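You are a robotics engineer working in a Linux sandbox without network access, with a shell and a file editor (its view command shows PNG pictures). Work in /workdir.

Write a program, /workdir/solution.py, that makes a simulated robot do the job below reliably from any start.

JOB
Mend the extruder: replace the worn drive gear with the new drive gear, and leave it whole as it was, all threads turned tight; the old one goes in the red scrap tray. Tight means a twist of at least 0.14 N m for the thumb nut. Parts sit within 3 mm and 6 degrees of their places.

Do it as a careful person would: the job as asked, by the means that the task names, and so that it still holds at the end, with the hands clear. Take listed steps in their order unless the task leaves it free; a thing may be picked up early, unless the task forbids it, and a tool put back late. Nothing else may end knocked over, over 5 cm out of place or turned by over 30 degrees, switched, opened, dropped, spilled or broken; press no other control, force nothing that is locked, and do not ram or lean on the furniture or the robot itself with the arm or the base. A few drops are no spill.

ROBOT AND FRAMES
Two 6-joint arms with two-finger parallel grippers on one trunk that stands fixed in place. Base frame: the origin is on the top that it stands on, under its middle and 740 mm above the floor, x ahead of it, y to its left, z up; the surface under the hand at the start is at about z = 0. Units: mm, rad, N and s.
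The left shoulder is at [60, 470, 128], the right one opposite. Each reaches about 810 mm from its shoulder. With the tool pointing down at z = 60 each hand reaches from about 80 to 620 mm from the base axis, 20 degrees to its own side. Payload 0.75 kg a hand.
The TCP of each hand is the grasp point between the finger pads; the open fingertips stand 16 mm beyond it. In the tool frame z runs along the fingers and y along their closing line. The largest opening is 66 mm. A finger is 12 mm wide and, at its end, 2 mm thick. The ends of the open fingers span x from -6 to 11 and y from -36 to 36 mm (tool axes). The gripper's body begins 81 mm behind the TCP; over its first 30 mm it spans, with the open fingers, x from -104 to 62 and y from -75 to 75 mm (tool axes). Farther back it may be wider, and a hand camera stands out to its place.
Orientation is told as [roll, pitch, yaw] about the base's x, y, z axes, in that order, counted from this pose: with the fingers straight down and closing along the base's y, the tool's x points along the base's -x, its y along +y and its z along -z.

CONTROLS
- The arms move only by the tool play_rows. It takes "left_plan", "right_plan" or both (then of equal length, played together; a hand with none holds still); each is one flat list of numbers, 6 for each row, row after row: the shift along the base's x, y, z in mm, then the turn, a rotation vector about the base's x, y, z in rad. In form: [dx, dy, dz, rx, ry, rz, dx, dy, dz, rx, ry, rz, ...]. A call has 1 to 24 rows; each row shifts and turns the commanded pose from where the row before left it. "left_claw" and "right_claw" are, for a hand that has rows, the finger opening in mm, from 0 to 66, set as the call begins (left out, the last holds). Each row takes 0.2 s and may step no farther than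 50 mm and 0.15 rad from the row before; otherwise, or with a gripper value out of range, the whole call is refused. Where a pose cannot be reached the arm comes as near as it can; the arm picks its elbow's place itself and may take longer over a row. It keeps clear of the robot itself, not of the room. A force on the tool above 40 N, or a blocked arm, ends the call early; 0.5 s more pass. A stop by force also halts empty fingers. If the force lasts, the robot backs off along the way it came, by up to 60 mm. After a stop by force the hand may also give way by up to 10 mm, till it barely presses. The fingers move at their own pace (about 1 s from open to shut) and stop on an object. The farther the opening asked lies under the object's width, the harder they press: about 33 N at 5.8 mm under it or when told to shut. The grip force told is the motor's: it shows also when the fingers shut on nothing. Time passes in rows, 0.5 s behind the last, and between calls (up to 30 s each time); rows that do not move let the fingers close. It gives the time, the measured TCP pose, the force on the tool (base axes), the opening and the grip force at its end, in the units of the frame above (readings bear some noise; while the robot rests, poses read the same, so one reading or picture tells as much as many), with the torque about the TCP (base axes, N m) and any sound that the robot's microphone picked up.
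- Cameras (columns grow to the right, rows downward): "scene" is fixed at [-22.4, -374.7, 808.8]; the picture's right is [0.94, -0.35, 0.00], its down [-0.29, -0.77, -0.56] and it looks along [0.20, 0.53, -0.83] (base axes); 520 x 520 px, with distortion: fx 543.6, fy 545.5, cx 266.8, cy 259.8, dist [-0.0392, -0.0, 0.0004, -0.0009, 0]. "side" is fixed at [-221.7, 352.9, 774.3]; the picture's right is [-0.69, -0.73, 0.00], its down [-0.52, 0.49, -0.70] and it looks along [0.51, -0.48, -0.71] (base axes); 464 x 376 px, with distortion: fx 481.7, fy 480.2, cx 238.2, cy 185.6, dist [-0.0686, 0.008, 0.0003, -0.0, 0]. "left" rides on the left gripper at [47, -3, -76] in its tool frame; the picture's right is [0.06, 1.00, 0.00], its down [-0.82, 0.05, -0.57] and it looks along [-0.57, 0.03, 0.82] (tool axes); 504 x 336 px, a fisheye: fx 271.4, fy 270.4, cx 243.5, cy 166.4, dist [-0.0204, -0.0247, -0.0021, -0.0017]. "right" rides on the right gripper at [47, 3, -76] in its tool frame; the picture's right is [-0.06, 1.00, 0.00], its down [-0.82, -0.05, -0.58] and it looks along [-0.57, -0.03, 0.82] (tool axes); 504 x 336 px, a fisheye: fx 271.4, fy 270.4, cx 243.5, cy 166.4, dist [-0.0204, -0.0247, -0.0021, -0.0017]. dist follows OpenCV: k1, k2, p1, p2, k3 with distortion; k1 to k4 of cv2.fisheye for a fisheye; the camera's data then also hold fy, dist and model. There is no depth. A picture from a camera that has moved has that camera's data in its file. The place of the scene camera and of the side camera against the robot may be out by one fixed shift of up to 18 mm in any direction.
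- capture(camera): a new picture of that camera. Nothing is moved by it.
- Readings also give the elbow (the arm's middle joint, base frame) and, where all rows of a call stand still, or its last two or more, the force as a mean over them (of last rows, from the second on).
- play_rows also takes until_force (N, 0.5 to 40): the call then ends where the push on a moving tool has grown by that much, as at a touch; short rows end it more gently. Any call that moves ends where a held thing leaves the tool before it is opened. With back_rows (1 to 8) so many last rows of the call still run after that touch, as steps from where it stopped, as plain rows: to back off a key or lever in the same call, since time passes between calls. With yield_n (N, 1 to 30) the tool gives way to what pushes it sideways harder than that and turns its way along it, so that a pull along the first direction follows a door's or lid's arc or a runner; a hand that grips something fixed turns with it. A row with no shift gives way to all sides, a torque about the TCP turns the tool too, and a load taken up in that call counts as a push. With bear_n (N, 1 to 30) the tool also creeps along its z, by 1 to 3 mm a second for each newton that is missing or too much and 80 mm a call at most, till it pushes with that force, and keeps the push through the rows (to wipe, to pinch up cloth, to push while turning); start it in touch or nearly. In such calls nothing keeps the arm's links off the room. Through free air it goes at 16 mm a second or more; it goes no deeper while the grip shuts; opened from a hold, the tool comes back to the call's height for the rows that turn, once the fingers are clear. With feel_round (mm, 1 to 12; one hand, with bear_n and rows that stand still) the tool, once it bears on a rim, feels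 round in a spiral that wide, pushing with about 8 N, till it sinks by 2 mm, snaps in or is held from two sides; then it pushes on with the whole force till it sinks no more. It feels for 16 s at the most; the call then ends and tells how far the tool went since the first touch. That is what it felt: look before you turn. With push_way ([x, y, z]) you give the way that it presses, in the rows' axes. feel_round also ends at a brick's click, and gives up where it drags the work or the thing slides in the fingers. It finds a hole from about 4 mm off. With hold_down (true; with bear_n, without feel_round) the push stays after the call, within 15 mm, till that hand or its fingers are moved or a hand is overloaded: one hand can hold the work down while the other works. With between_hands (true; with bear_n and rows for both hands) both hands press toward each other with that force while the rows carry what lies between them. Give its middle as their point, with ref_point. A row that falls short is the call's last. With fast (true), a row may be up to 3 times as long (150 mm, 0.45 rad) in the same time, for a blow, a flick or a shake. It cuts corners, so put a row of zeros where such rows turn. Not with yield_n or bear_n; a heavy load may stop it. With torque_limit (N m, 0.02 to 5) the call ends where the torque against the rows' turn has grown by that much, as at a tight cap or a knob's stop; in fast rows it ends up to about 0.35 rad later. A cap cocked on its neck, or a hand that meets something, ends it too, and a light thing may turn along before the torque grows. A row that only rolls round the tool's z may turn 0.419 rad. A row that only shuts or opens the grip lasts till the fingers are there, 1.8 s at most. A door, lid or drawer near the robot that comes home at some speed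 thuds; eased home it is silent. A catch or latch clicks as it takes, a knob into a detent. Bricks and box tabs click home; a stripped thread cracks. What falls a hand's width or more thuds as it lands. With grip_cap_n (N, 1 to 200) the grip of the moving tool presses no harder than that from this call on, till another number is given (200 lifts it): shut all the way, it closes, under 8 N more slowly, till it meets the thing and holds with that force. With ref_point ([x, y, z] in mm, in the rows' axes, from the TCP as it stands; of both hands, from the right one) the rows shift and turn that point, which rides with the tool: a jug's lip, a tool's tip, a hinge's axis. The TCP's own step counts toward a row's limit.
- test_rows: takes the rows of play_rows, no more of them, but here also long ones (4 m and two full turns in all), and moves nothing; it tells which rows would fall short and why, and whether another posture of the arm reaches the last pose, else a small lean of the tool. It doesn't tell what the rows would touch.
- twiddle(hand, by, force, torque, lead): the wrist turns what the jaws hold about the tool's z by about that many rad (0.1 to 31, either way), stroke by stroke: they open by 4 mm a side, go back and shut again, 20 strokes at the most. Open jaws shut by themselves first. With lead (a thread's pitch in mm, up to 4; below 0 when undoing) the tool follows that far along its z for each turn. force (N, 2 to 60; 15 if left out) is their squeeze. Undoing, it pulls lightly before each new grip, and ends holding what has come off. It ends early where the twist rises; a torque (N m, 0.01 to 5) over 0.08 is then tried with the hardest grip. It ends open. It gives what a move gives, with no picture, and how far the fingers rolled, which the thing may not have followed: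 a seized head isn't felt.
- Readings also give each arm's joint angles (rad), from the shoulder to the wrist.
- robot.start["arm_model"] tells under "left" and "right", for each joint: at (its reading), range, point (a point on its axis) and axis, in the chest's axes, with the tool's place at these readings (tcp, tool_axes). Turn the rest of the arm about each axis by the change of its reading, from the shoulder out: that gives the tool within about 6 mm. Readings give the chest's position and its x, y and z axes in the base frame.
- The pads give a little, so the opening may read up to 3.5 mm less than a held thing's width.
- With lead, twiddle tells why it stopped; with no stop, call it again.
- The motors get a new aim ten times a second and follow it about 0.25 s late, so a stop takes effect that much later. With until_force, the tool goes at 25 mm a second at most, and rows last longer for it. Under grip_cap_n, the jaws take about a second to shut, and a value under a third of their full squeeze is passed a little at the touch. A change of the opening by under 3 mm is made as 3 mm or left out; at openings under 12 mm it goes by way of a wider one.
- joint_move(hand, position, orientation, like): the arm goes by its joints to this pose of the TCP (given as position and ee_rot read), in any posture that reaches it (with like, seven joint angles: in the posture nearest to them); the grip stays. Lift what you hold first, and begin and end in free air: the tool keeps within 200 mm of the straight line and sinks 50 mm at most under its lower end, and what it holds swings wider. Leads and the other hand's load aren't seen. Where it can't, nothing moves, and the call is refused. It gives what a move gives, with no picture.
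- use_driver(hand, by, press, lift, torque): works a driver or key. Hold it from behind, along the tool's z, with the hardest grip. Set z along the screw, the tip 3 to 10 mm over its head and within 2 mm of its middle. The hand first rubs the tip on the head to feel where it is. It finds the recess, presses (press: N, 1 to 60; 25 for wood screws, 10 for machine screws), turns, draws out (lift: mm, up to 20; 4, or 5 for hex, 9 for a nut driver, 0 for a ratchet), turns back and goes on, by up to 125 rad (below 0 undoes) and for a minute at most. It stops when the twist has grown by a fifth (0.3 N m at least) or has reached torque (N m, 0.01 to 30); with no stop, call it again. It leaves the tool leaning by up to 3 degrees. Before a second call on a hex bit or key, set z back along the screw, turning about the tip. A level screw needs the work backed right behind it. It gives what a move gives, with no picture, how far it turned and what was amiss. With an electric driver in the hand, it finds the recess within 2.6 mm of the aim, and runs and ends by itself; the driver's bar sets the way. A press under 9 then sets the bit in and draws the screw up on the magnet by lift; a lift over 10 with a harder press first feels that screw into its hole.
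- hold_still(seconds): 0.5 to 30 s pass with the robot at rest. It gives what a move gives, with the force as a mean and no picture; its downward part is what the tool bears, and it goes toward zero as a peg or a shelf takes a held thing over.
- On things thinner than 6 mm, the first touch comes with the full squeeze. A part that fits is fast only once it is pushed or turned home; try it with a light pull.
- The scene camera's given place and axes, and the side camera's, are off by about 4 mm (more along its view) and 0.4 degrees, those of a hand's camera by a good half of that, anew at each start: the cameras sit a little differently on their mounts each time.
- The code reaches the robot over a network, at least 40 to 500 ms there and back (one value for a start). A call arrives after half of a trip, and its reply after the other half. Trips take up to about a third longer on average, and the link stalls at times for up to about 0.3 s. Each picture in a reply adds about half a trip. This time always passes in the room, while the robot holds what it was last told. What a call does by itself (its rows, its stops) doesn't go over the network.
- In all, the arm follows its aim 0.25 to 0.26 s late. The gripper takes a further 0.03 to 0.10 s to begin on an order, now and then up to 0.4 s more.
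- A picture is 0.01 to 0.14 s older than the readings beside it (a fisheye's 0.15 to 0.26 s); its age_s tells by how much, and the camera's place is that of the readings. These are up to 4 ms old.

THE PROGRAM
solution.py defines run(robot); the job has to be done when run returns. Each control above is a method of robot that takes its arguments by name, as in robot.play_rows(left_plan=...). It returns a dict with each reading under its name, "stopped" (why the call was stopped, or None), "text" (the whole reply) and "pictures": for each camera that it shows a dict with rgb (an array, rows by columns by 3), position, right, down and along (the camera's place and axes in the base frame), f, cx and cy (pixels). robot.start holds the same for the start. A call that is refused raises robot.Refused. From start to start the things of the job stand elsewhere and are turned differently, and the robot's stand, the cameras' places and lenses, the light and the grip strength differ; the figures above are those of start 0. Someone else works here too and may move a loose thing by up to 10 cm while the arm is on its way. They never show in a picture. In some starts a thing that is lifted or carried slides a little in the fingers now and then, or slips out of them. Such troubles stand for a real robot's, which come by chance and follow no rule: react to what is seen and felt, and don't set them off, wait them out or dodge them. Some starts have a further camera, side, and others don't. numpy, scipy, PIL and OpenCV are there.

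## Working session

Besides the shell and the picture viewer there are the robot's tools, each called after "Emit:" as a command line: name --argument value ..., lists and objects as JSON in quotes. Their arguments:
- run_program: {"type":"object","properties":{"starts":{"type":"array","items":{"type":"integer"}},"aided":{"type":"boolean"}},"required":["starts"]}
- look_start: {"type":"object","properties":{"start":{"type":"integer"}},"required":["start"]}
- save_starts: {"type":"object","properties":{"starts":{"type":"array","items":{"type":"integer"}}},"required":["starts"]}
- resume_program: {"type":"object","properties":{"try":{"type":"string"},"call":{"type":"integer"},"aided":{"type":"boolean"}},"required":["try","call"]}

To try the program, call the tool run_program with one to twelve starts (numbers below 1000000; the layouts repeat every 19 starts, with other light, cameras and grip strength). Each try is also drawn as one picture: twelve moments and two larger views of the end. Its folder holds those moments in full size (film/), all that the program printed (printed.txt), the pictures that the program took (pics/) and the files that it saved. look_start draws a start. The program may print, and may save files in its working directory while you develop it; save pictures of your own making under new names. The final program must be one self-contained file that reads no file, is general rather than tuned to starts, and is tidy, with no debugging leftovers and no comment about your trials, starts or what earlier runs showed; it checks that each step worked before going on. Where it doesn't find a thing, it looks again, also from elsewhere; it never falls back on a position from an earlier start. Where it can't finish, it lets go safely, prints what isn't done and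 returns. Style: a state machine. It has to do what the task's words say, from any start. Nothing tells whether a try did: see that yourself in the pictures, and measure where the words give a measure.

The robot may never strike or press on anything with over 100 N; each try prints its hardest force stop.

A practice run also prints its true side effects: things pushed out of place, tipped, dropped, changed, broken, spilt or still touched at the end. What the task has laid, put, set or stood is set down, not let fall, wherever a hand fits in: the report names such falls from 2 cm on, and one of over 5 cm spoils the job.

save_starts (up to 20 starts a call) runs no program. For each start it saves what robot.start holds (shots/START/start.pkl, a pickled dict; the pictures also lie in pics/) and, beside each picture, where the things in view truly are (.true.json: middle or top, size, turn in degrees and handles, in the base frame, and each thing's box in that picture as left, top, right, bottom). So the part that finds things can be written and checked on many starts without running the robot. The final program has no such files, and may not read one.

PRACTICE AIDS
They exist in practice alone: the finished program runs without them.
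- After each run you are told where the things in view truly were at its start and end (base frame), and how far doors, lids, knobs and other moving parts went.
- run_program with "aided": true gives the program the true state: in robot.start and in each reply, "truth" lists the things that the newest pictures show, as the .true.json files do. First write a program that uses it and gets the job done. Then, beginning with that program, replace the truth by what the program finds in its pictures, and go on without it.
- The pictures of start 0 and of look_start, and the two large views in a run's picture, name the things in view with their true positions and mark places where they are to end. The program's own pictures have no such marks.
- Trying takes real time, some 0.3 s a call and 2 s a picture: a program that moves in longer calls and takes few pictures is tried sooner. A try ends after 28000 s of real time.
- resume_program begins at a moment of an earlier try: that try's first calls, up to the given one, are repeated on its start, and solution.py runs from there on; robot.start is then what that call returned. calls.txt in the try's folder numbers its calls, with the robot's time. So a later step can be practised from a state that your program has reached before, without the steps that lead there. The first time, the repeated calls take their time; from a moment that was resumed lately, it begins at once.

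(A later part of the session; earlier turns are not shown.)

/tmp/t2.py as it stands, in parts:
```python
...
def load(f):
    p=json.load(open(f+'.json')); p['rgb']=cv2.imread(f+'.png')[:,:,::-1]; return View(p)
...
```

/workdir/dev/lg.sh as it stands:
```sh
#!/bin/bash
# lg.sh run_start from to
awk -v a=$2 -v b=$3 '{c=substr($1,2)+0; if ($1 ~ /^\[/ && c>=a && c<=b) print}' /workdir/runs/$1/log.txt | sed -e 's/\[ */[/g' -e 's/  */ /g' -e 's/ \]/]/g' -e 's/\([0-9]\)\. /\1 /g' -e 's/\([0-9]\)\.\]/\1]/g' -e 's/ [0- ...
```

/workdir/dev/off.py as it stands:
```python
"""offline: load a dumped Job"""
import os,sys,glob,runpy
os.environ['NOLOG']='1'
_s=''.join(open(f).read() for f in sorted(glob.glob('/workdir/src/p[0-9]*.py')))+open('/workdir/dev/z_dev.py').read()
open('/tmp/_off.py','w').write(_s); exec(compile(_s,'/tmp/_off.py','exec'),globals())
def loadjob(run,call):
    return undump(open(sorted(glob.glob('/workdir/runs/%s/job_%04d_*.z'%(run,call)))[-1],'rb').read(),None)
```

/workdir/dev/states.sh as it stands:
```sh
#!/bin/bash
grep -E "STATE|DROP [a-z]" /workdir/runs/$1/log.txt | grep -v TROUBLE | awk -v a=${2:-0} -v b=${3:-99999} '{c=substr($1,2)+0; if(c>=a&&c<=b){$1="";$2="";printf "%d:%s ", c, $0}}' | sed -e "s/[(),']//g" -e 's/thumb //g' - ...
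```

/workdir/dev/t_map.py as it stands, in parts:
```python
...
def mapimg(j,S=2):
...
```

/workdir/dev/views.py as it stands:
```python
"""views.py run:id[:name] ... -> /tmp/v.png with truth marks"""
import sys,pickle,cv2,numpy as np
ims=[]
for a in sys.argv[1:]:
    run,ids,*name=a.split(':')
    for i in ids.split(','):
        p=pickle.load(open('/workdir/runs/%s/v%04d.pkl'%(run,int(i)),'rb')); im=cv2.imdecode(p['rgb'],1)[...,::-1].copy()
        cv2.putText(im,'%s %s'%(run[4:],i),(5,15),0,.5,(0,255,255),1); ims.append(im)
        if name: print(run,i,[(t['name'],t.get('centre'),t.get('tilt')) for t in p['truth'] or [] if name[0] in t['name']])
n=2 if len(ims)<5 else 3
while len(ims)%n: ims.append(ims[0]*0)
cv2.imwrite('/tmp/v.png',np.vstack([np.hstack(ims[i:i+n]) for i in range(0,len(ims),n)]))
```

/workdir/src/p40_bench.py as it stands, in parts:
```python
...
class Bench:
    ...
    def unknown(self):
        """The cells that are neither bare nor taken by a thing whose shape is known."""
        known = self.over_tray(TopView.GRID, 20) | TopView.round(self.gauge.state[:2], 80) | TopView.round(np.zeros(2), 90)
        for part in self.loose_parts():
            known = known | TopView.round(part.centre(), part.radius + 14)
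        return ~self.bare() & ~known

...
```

```bash
cd /workdir; dev/states.sh 032_start118 500 1100; grep -E "spot worn|TROUBLE|DROP" runs/032_start118/log.txt | cut -c1-150 | sed -n 1,200p | awk '{c=substr($1,2)+0; if (c>=640 && c<=1000) print}' | grep -v "None 0.00" | head -60
```

```text
500:set_down nut held 517:lift_off fan fitted 536:set_down fan held 549:lift_off spacer fitted 570:set_down spacer held 573:DROP spacer [149.03 270.34 138.78] 573:recover spacer held 576:search spacer lost 579:lift_off spacer fitted 601:set_down spacer held 604:DROP spacer [222.53 166.15 141.34] 604:recover spacer held 607:search spacer lost 610:lift_off heat sink fitted 633:set_down heat sink held 648:lift_off worn gear fitted 670:scrap worn gear held 673:DROP worn gear [222.31 -9.65 142.32] 673:recover worn gear held 676:search worn gear lost 701:pick_up worn gear loose 706:search worn gear lost 811:recover worn gear lost 814:search worn gear lost 830:pick_up worn gear loose 835:search worn gear lost 940:recover worn gear lost 943:search worn gear lost 959:pick_up worn gear loose 964:search worn gear lost 990:pick_up new gear loose 1011:fit new gear held 1036:check_seat new gear askew 1039:pick_up heat sink loose 1059:fit heat sink held 1095:check_seat heat sink askew 1097:pick_up spacer loose 
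[673 1237] DROP worn gear [222.31  -9.65 142.32]
[673 1237] TROUBLE scrap Trouble the left arm was stopped: DROP worn gear
[679 1244]   spot worn gear () view 679 (array([ 149.6, -419.6,    9.2]), array([ 0.69, -0.72,  0.  ])) 0.37
[682 1250]   spot worn gear () view 682 (array([247.7, -23.8,   8. ]), array([ 0.81, -0.59,  0.  ])) 0.54
[685 1257]   spot worn gear () view 685 (array([312.9, 172.5,   8.1]), array([ 0.69, -0.72,  0.  ])) 0.44
[688 1266]   spot worn gear () view 688 (array([254.6, -23.2,   8. ]), array([ 0.81, -0.59,  0.  ])) 0.35
[692 1280]   spot worn gear () view 692 (array([287.5, -47.7,   8.4]), array([ 0.83, -0.56,  0.  ])) 0.38
[695 1286]   spot worn gear () view 695 (array([317.1, 180.9,   7.7]), array([ 0.23, -0.97,  0.  ])) 0.50
[698 1293]   spot worn gear () view 698 (array([320.9, 183.1,   7.9]), array([ 1.  , -0.04,  0.  ])) 0.47
[701 1300]   spot worn gear () view 701 (array([  -9.1, -123.5,    6.6]), array([0.41, 0.91, 0.  ])) 0.68
[710 1329]   spot worn gear () view 710 (array([268.3, 125. ,   7. ]), array([0.24, 0.97, 0.  ])) 0.50
[713 1335]   spot worn gear () view 713 (array([223.1,  -7.1,  12.6]), array([ 0.91, -0.41,  0.  ])) 0.49
[716 1341]   spot worn gear () view 716 (array([184.9, -78.3,   7.9]), array([ 0.8, -0.6,  0. ])) 0.37
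[719 1349]   spot worn gear () view 719 (array([306.4, 170.8,   8.4]), array([ 0.39, -0.92,  0.  ])) 0.41
[723 1363]   spot worn gear () view 723 (array([ 27.6, 354.7,   6.4]), array([1.  , 0.05, 0.  ])) 0.49
[726 1370]   spot worn gear () view 726 (array([271.3, 126.1,   7.6]), array([ 0.93, -0.37,  0.  ])) 0.43
[729 1376]   spot worn gear () view 729 (array([187.4, -79.8,   8.2]), array([ 0.48, -0.88,  0.  ])) 0.35
[732 1382]   spot worn gear () view 732 (array([184.7, -72.2,   8.9]), array([ 0.79, -0.61,  0.  ])) 0.64
[737 1393]   spot worn gear () view 737 (array([246.3, -19.3,   7.9]), array([0.93, 0.38, 0.  ])) 0.35
[740 1400]   spot worn gear () view 740 (array([259.3, -32. ,   8.7]), array([ 0.68, -0.73,  0.  ])) 0.60
[743 1406]   spot worn gear () view 743 (array([317.9, 183.3,   9.3]), array([0., 0., 1.])) 0.50
[746 1412]   spot worn gear () view 746 (array([114.6, 377. ,   8.1]), array([0.67, 0.74, 0.  ])) 0.44
[751 1423]   spot worn gear () view 751 (array([316.1, 174.8,   8.6]), array([ 1.  , -0.08,  0.  ])) 0.62
[754 1430]   spot worn gear () view 754 (array([273.1, 121.1,   8. ]), array([0., 0., 1.])) 0.50
[757 1436]   spot worn gear () view 757 (array([208. , -96.1,   7.9]), array([ 0.82, -0.57,  0.  ])) 0.41
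[760 1442]   spot worn gear () view 760 (array([ 113.4, -393.2,    8.6]), array([ 0.72, -0.7 ,  0.  ])) 0.44
[765 1454]   spot worn gear () view 765 (array([261.6, -33.7,   8. ]), array([ 0.8 , -0.59,  0.  ])) 0.49
[768 1460]   spot worn gear () view 768 (array([282.3, 141.4,   8.9]), array([0., 0., 1.])) 0.45
[771 1466]   spot worn gear () view 771 (array([321.3, 180.9,   7.9]), array([ 1.  , -0.02,  0.  ])) 0.55
[774 1473]   spot worn gear () view 774 (array([ 33.5, 414.5,   8.1]), array([-0.03, -1.  ,  0.  ])) 0.63
[779 1484]   spot worn gear () view 779 (array([141.3, 206.3,   8.3]), array([0.75, 0.66, 0.  ])) 0.40
[782 1491]   spot worn gear () view 782 (array([182.3, -75.4,   8.2]), array([ 0.78, -0.63,  0.  ])) 0.41
[785 1497]   spot worn gear () view 785 (array([223.6,  -7.5,  12.5]), array([ 0.91, -0.4 ,  0.  ])) 0.50
[788 1503]   spot worn gear () view 788 (array([183. , -69.8,   9.2]), array([ 0.72, -0.69,  0.  ])) 0.51
[793 1515]   spot worn gear () view 793 (array([ 147.1, -418. ,    9. ]), array([ 0.7 , -0.72,  0.  ])) 0.40
[796 1522]   spot worn gear () view 796 (array([318.3, 180.3,   8.9]), array([0., 0., 1.])) 0.47
[799 1528]   spot worn gear () view 799 (array([ -48.8, -174. ,    7.6]), array([ 0.93, -0.37,  0.  ])) 0.60
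[802 1534]   spot worn gear () view 802 (array([112.8, 378.1,   8. ]), array([0.7 , 0.72, 0.  ])) 0.44
[805 1542]   spot worn gear (True,) view 805 (array([236.6,  87.5,  38.6]), array([ 0.01, -1.  ,  0.  ])) 0.44
[805 1542]   spot worn gear (False,) view 805 (array([269.5, -39. ,   8.2]), array([ 0.95, -0.33,  0.  ])) 0.44
[808 1551]   spot worn gear (True,) view 808 (array([205.1,  48. ,  38.3]), array([ 0.79, -0.61,  0.  ])) 0.56
[808 1551]   spot worn gear (False,) view 808 (array([254. , -26.3,   7.8]), array([ 0.84, -0.55,  0.  ])) 0.43
[811 1563]   spot worn gear (True,) view 811 (array([233.8,  84.1,  38.6]), array([ 1.  , -0.09,  0.  ])) 0.23
[811 1563]   spot worn gear (False,) view 811 (array([150.3, 213.3,   8.3]), array([0.34, 0.94, 0.  ])) 0.57
[811 1563] TROUBLE search Trouble the worn gear is not to be seen
[817 1577]   spot worn gear () view 817 (array([ 146.8, -416.5,    9.1]), array([ 0.69, -0.72,  0.  ])) 0.40
[821 1591]   spot worn gear () view 821 (array([248.4, -16.6,   7.8]), array([0.71, 0.7 , 0.  ])) 0.37
[824 1596]   spot worn gear () view 824 (array([315.5, 180.1,   8.9]), array([0., 0., 1.])) 0.49
[827 1603]   spot worn gear () view 827 (array([321.3, 181.2,   8.1]), array([ 0.81, -0.58,  0.  ])) 0.53
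[830 1609]   spot worn gear () view 830 (array([  -9.5, -123.8,    6.5]), array([0.42, 0.91, 0.  ])) 0.65
[835 1627]   spot worn gear (np.False_,) view 835 (array([  3.7, -66.6,   8.2]), array([0.94, 0.33, 0.  ])) 0.04
[839 1639]   spot worn gear () view 839 (array([223.7,  -7.8,  12.2]), array([ 0.77, -0.63,  0.  ])) 0.55
[842 1645]   spot worn gear () view 842 (array([294. , 235.4,   8.2]), array([ 0.95, -0.31,  0.  ])) 0.38
[845 1651]   spot worn gear () view 845 (array([232. , -14.2,  12.3]), array([ 0.8, -0.6,  0. ])) 0.49
[848 1659]   spot worn gear () view 848 (array([ 239.3, -114.8,    8.3]), array([ 0.81, -0.58,  0.  ])) 0.32
[852 1672]   spot worn gear () view 852 (array([ 27.3, 355.2,   6.3]), array([1.  , 0.01, 0.  ])) 0.52
[855 1678]   spot worn gear () view 855 (array([267. , 128.2,   7.9]), array([ 1.  , -0.01,  0.  ])) 0.47
[858 1683]   spot worn gear () view 858 (array([222.2,  -9.3,  12.4]), array([ 0.74, -0.67,  0.  ])) 0.48
[861 1688]   spot worn gear () view 861 (array([183.8, -71.7,   8.9]), array([ 0.8 , -0.61,  0.  ])) 0.60
[866 1698]   spot worn gear () view 866 (array([ 150.2, -418.9,    8.8]), array([ 0.9 , -0.43,  0.  ])) 0.44
```

```bash
cd /workdir; W=140 dev/lg.sh 032_start118 955 992 | grep -v "move " | head -30; python3 dev/views.py 032_start118:679,682,685,805:worn; cat runs/032_start118/printed.txt | tail -20; ls runs/032_start118 | grep -v -E "^(v|job|cam)"
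```

```text
956 spot worn gear () view 956 (array([316.5, 184.3, 9]), array([0., 0., 1])) 0.46
959 spot worn gear () view 959 (array([-9.9, -123.7, 6.5]), array([0.41, 0.91, 0])) 0.68
959 STATE pick_up ('worn gear', 'loose')
964 fit 120 worn ag 0.00 n 137 moved [-0.4 0 0 -0 0 -0.1]
964 spot worn gear (np.False_,) view 964 None 0.00
964 STATE search ('worn gear', 'lost')
968 spot worn gear () view 968 (array([294 , 235.7, 9.1]), array([0., 0., 1])) 0.39
971 spot worn gear () view 971 (array([223.4, -6.5, 12.7]), array([0.92, -0.39, 0])) 0.57
974 spot worn gear () view 974 (array([184.7, -78 , 8.1]), array([0.83, -0.56, 0])) 0.35
977 spot worn gear () view 977 (array([311.3, 174.7, 9.7]), array([1 , -0.09, 0])) 0.51
981 spot worn gear () view 981 (array([311.9, 175.1, 8.9]), array([1., 0., 0])) 0.50
984 spot worn gear () view 984 (array([191.7, -85.6, 7.9]), array([0.81, -0.59, 0])) 0.37
987 spot worn gear () view 987 (array([186.8, -81.3, 9.2]), array([0., 0., 1])) 0.37
990 spot worn gear () view 990 (array([184.5, -72.5, 8.8]), array([0.8, -0.6, 0])) 0.66
990 STATE pick_up ('new gear', 'loose')
032_start118 679 [('worn drive gear', [217.0, 37.0, 13.0], 0)]
032_start118 682 [('worn drive gear', [217.0, 37.0, 13.0], 0)]
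032_start118 685 [('worn drive gear', [217.0, 37.0, 13.0], 0)]
032_start118 805 [('worn drive gear', [217.0, 37.0, 13.0], 0)]
T@151 set_down: DROP thumb nut
T@259 search: the thumb nut is not to be seen
T@367 search: the thumb nut is not to be seen
T@573 set_down: DROP spacer
T@604 set_down: DROP spacer
T@673 scrap: DROP worn gear
T@811 search: the worn gear is not to be seen
T@940 search: the worn gear is not to be seen
T@1469 search: the thumb nut is not to be seen
T@1577 search: the thumb nut is not to be seen
T@1685 search: the thumb nut is not to be seen
T@1793 search: the thumb nut is not to be seen
HALT
calls.txt
film
film.png
fits.pkl
log.txt
pics
printed.txt
solution.py
```

View /tmp/v.png

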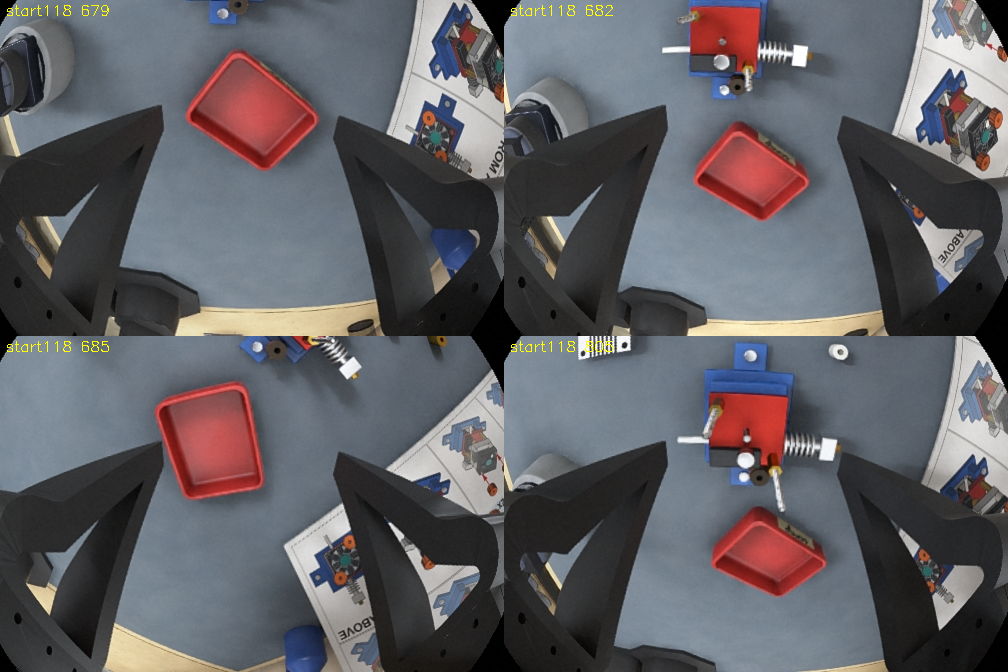

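```bash
cd /workdir; export OMP_NUM_THREADS=1; python3 - <<'E'
import json,glob
for f in sorted(glob.glob('shots/*/pics/*scene*.true.json'))[:19:3]:
    d=json.load(open(f)); d=d if isinstance(d,list) else d.get('things',d)
    print(f.split('/')[1],[(t['name'],t.get('centre') or t.get('top') ,t.get('size'),t.get('turn')) for t in d if not any(w in t['name'] for w in ('nut','fan','sink','spacer','gear'))])
E
dev/states.sh 032_start113 1150 1500; dev/states.sh 032_start116 800 1500; grep "spot thumb" runs/032_start116/log.txt | awk '{c=substr($1,2)+0; if (c>=860 && c<=1000) print}' | grep -v "None 0.00" | cut -c1-130 | head -12
```

```text
0 [('red scrap tray', [246.0, -87.0, 4.0], [88.0, 68.0], None), ('extruder leaflet', [452.0, 64.0, 133.0], [420.0, 193.0, 265.0], None), ('scrap tray', [246.0, -87.0, 14.0], [100.0, 80.0, 28.0], None), ('oil can', [550.0, -320.0, 93.0], [186.0, 78.0, 186.0], None)]
11 [('red scrap tray', [360.0, 13.0, 4.0], [88.0, 68.0], None), ('scrap tray', [360.0, 13.0, 14.0], [100.0, 80.0, 28.0], None), ('extruder leaflet', [577.0, 48.0, 133.0], [420.0, 193.0, 265.0], None), ('oil can', [650.0, -320.0, 93.0], [186.0, 78.0, 186.0], None)]
14 [('red scrap tray', [316.0, -153.0, 4.0], [88.0, 68.0], None), ('extruder leaflet', [458.0, 172.0, 133.0], [420.0, 193.0, 265.0], None), ('scrap tray', [316.0, -153.0, 14.0], [100.0, 80.0, 28.0], None)]
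17 [('red scrap tray', [213.0, -47.0, 4.0], [88.0, 68.0], None), ('scrap tray', [213.0, -47.0, 14.0], [100.0, 80.0, 28.0], None), ('extruder leaflet', [583.0, 117.0, 133.0], [420.0, 193.0, 265.0], None), ('oil can', [650.0, -220.0, 93.0], [186.0, 78.0, 186.0], None)]
2 [('red scrap tray', [368.0, -98.0, 4.0], [88.0, 68.0], None), ('extruder leaflet', [543.0, 37.0, 133.0], [420.0, 193.0, 265.0], None), ('scrap tray', [368.0, -98.0, 14.0], [100.0, 80.0, 28.0], None), ('oil can', [650.0, -320.0, 93.0], [186.0, 78.0, 186.0], None)]
22 [('red scrap tray', [161.0, -61.0, 4.0], [88.0, 68.0], None), ('extruder leaflet', [473.0, 110.0, 133.0], [420.0, 193.0, 265.0], None), ('spider abdomen', [174.0, -694.0, 54.0], [82.0, 48.0, 48.0], None), ('long spider leg', [182.0, -764.0, 43.0], [117.0, 11.0, 84.0], None), ('pen pot', [550.0, -674.0, 49.0], [80.0, 80.0, 98.0], None), ('oil can', [550.0, -220.0, 93.0], [186.0, 78.0, 186.0], None)]
25 [('red scrap tray', [185.0, -152.0, 4.0], [88.0, 68.0], None), ('extruder leaflet', [483.0, 133.0, 133.0], [420.0, 193.0, 265.0], None), ('scrap tray', [185.0, -152.0, 14.0], [100.0, 80.0, 28.0], None)]
1165:check_seat fan askew 1167:pick_up nut loose 1189:set_down nut held 1207:pick_up nut loose 1226:fit nut held 1229:DROP nut [171.3 59.75 137.35] 1229:recover nut held 1232:search nut lost 1238:pick_up nut loose 1238:make_room nut loose 1238:recover nut lost 1241:search nut lost 1274:pick_up nut loose 1274:make_room nut loose 1274:recover nut lost 1277:search nut lost 1290:pick_up nut loose 1290:make_room nut loose 1290:recover nut lost 1293:search nut lost 1331:pick_up nut loose 1336:search nut lost 1439:pick_up nut loose 1439:make_room nut loose 1439:recover nut lost 
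811:check_seat spacer askew 813:pick_up fan loose 831:fit fan held 855:check_seat fan askew 857:pick_up nut loose 867:recover nut loose 872:pick_up nut loose 876:search nut lost 980:recover nut lost 983:search nut lost 999:pick_up nut loose 999:make_room nut loose 999:recover nut lost 1002:search nut lost 1047:pick_up nut loose 1047:make_room nut loose 1047:pick_up nut loose 1066:set_down nut held 1081:pick_up nut loose 1085:search nut lost 1122:pick_up nut loose 1122:make_room nut loose 1122:pick_up nut loose 1142:set_down nut held 1157:pick_up nut loose 1160:search nut lost 1265:recover nut lost 1268:search nut lost 1271:pick_up nut loose 1271:make_room nut loose 1271:recover nut lost 1274:search nut lost 1322:pick_up nut loose 1327:search nut lost 1433:recover nut lost 1436:search nut lost 1439:pick_up nut loose 1439:make_room nut loose 1439:recover nut lost 1442:search nut lost 
[891 1363]   spot thumb nut () view 891 (array([301.4, -45.6,   7.1]), array([ 0., -0., -1.])) 0.28
[894 1368]   spot thumb nut () view 894 (array([ 182.2, -204.3,    6.9]), array([ 0., -0., -1.])) 0.16
[918 1408]   spot thumb nut () view 918 (array([ 198.5, -193.1,   10.8]), array([ 1., -0.,  0.])) 0.45
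[921 1412]   spot thumb nut () view 921 (array([ 194.8, -194.6,   11.2]), array([ 0.73, -0.69,  0.  ])) 0.63
[935 1431]   spot thumb nut () view 935 (array([301.7, -46.5,   7.2]), array([ 0., -0., -1.])) 0.27
[938 1436]   spot thumb nut () view 938 (array([303.5, -46.2,  10.8]), array([-0.74,  0.67,  0.  ])) 0.38
[946 1449]   spot thumb nut () view 946 (array([ 198.4, -194.5,    7.5]), array([ 0., -0., -1.])) 0.43
[974 1489]   spot thumb nut () view 974 (array([ 196.4, -193.6,   10.9]), array([1.  , 0.02, 0.  ])) 0.40
[977 1493]   spot thumb nut () view 977 (array([ 195.1, -194.1,   11. ]), array([ 0.33, -0.94,  0.  ])) 0.61
[999 1527]   spot thumb nut () view 999 (array([305.6, -34.1,  10.9]), array([-0.46, -0.89,  0.  ])) 0.79
```

```bash
cd /workdir; export OMP_NUM_THREADS=1; W=150 dev/lg.sh 032_start116 857 877 | head -24; python3 dev/views.py 032_start116:861,876,999,1047:nut 032_start113:1235,1238 2>&1 | tail -5; ls runs/032_start116/v08[5-8]* runs/032_start113/v123*
```

```text
857 fit 185 frame ag 0.79 n 538 moved [-0 -0.4 0.4 -0 0.1 -0]
857 fit 186 fan ag 0.93 n 298 moved [-0.4 0.9 -0.6 0.2 -0.1 -0]
857 fit 187 fan ag 0.93 n 297 moved [-0.4 -1.4 2.4 0.3 -0.1 -0]
857 fit 188 fan ag 0.42 n 303 moved [1 -1.3 0.3 0.1 -0 0.1]
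857 seated fan True [0.43 0.28 0]
857 STATE pick_up ('thumb nut', 'loose')
859 move r travel [317.4 -34.2 121.1] miss [0.6 -1.1 -1.6 -0 -0 -0.2] F [-0.7 0 0.9] op 35.9
861 fit 189 nut ag 0.90 n 30 moved [-0.9 2.3 1.7 0 0 0]
862 move r pick_up [309.3 -33.1 61.4] miss [-0.7 -0.3 0.2 -0.2 -0.2 -0] F [0.3 1.2 1.2] op 35.9
864 fit 190 nut ag 0.61 n 33 moved [0.4 -0.3 -0.3 0 0 0]
864 spot thumb nut (np.False_,) view 864 None 0.00
865 move r pick_up [307.3 -33.6 33.5] miss [0.2 1.1 1.5 0.1 -0.1 -0.2] F [-0.1 -0.8 0.7] op 35.9
867 fit 191 nut ag 0.57 n 36 moved [0.4 -0.5 -0.4 -0 -0 -0]
867 spot thumb nut (np.False_,) view 867 None 0.00
867 side thumb nut True [(True, 0.7, False), (True, 0.34, False)]
867 TROUBLE pick_up Trouble the thumb nut lies the other way up
867 STATE recover ('thumb nut', 'loose')
869 grip 35.9 -> 35.9 0.0 F [0.6 1.4 0.4]
871 move r lift [307 -33.5 138] miss [-0.6 -1.7 -0.9 -0.2 -0.1 0.1] F [-0.7 0.5 -1.1] op 35.9
872 STATE pick_up ('thumb nut', 'loose')
874 move r travel [330.9 -34 117.3] miss [-0.5 0.5 1.1 0.3 0 0] F [3.8 4.9 0.5] op 35.9
876 fit 192 nut ag 0.57 n 14 moved [-1.1 -0.1 -0.1 -0 0 0]
876 spot thumb nut (np.False_,) view 876 None 0.00
876 STATE search ('thumb nut', 'lost')
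032_start116 861 [('thumb nut', [301.0, -36.0, 10.0], 90), ('thumb nut', [192.0, -206.0, 7.0], 0)]
032_start116 876 [('thumb nut', [301.0, -36.0, 10.0], 90), ('thumb nut', [192.0, -206.0, 7.0], 0)]
032_start116 999 [('thumb nut', [301.0, -36.0, 10.0], 90), ('thumb nut', [192.0, -206.0, 7.0], 0)]
032_start116 1047 [('thumb nut', [301.0, -36.0, 10.0], 90), ('thumb nut', [192.0, -206.0, 7.0], 0)]
runs/032_start113/v1235.pkl
runs/032_start113/v1238.pkl
runs/032_start116/v0853.pkl
runs/032_start116/v0857.pkl
runs/032_start116/v0861.pkl
runs/032_start116/v0864.pkl
runs/032_start116/v0867.pkl
runs/032_start116/v0876.pkl
runs/032_start116/v0879.pkl
runs/032_start116/v0882.pkl
runs/032_start116/v0885.pkl
runs/032_start116/v0888.pkl
```

View /tmp/v.png

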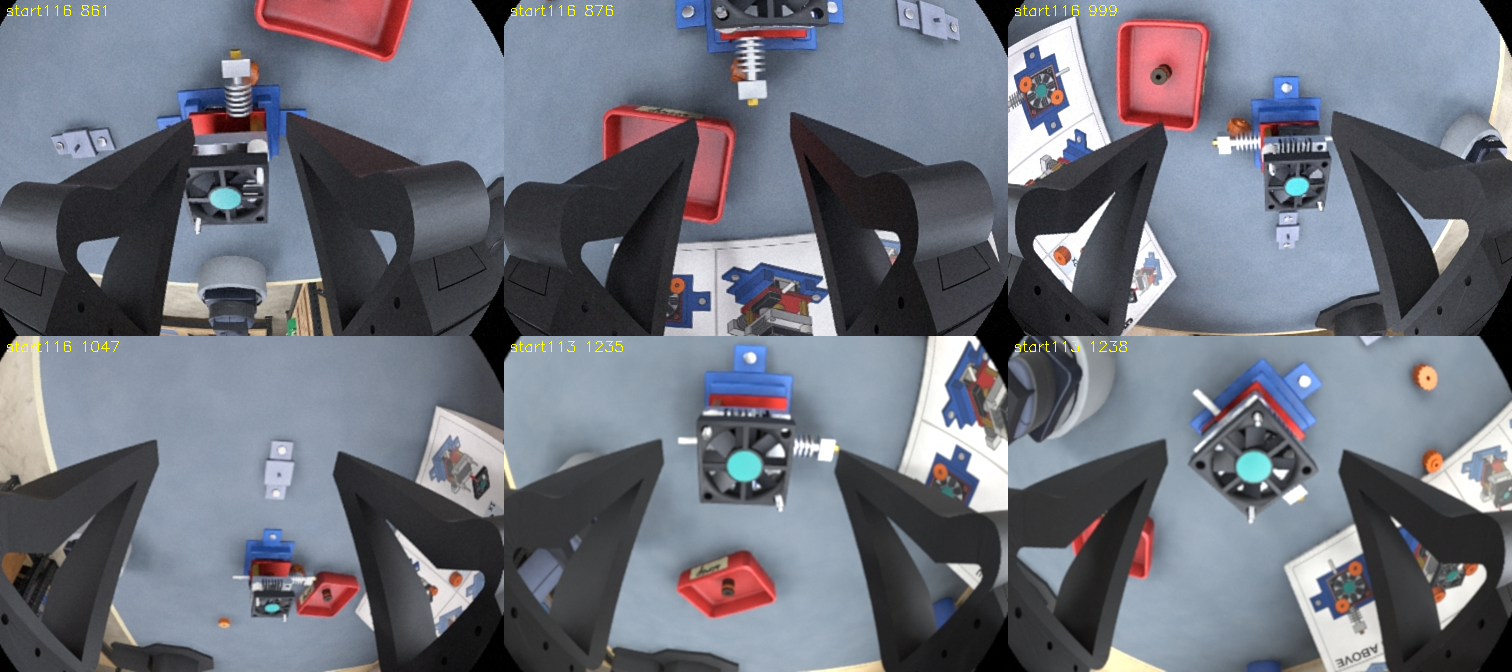

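```bash
cd /workdir; dev/states.sh 032_start116 0 800; grep -E "DROP [a-z]|TRUE" runs/032_start116/log.txt | grep -v TROUBLE | cut -c1-130| head -20;  grep -E "spot thumb" runs/032_start116/log.txt | head -8 | cut -c1-130
```

```text
0:prepare None 9:locate None 27:survey None 58:unscrew nut fitted 144:set_down nut held 159:unscrew nut fitted 249:set_down nut held 252:DROP nut [ 222.81 -188.07 138.36] 252:recover nut held 255:search nut lost 258:lift_off fan fitted 281:set_down fan held 284:DROP fan [ 194.71 -276.33 138.81] 284:recover fan held 287:search fan lost 290:lift_off spacer fitted 310:set_down spacer held 324:lift_off spacer fitted 344:set_down spacer held 359:lift_off heat sink fitted 382:set_down heat sink held 398:lift_off worn gear fitted 417:scrap worn gear held 435:pick_up new gear loose 457:fit new gear held 489:check_seat new gear askew 491:pick_up heat sink loose 497:pick_up heat sink loose 516:fit heat sink held 550:check_seat heat sink askew 552:pick_up spacer loose 570:fit spacer held 573:DROP spacer [ 172.15 -159.71 136.64] 573:recover spacer held 576:search spacer lost 579:pick_up spacer loose 600:fit spacer held 603:DROP spacer [275.48 -39.71 128.14] 603:recover spacer held 607:search spacer lost 616:pick_up spacer loose 636:set_down spacer held 652:pick_up spacer loose 671:set_down spacer held 685:pick_up spacer loose 707:fit spacer held 708:recover spacer held 712:search spacer lost 715:pick_up spacer loose 733:fit spacer held 764:check_seat spacer askew 766:pick_up spacer loose 784:fit spacer held 
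[252 400] DROP thumb nut [ 222.81 -188.07  138.36]
[284 441] DROP fan [ 194.71 -276.33  138.81]
[451 678]   TRUE new drive gear [98.0, -105.0, 9.0] 0 thought [  99.8 -104.     7.4] 0
[510 762]   TRUE heat sink [103.0, -148.0, 6.0] 0 thought [ 103.6 -149.     6.8] 0
[564 836]   TRUE spacer [170.0, -158.0, 6.0] 0 thought [ 172.1 -159.2    6.8] 0
[573 847] DROP spacer [ 172.15 -159.71  136.64]
[594 878]   TRUE spacer [170.0, -160.0, 6.0] 0 thought [ 172.  -161.2    7. ] 0
[603 891] DROP spacer [275.48 -39.71 128.14]
[630 941]   TRUE spacer [296.0, -161.0, 6.0] 90 thought [ 298.1 -163.     6.5] 90
[665 1000]   TRUE spacer [169.0, -160.0, 6.0] 90 thought [ 169.8 -159.9    6.4] 90
[701 1069]   TRUE spacer [171.0, -160.0, 6.0] 0 thought [ 172.6 -159.9    7.3] 0
[727 1110]   TRUE spacer [170.0, -162.0, 6.0] 0 thought [ 172.  -162.     6.8] 0
[778 1185]   TRUE spacer [217.0, -170.0, 6.0] 0 thought [ 219.3 -171.     7.2] 0
[825 1245]   TRUE cooling fan [200.0, -250.0, 6.0] 0 thought [ 201.9 -250.1    6.3] 0
[1060 1630]   TRUE thumb nut [192.0, -206.0, 7.0] 0 thought [ 195.1 -205.     7.2] 0
[1136 1758]   TRUE thumb nut [218.0, -257.0, 7.0] 0 thought [ 220.6 -256.4    6.8] 0
[1559 2402]   TRUE thumb nut [217.0, -159.0, 7.0] 0 thought [ 220.3 -157.8    5.7] 0
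[1695 2609]   TRUE thumb nut [301.0, -36.0, 10.0] 90 thought [307.7 -34.1  10.7] 90
[258 406]   spot thumb nut () view 258 (array([307.7, -34.2,   8. ]), array([0., 0., 1.])) 0.94
[864 1304]   spot thumb nut (np.False_,) view 864 None 0.00
[867 1309]   spot thumb nut (np.False_,) view 867 None 0.00
[876 1337]   spot thumb nut (np.False_,) view 876 None 0.00
[879 1344]   spot thumb nut (True,) view 879 None 0.00
[879 1344]   spot thumb nut (False,) view 879 None 0.00
[882 1348]   spot thumb nut (True,) view 882 None 0.00
[882 1348]   spot thumb nut (False,) view 882 None 0.00
```

```bash
cd /workdir; export OMP_NUM_THREADS=1; cat > /tmp/t.py <<'E'
import sys; sys.path.insert(0,'/workdir/dev')
from t_map import *
ims=[]
for run,c in (('032_start118',676),('032_start113',1238),('032_start120',627),('032_start116',857)):
    j=loadjob(run,c); im=mapimg(j,1)[::-1,::-1].copy(); im[j.bench.fixtures&~j.bench.unknown()]=(255,0,255)
    ims.append(cv2.resize(im[::-1,::-1],None,fx=1.5,fy=1.5,interpolation=0))
cv2.imwrite('/tmp/v.png',np.vstack([np.hstack(ims[:2]),np.hstack(ims[2:])])[...,::-1])
E
python3 /tmp/t.py
```

```text
(no output)
```

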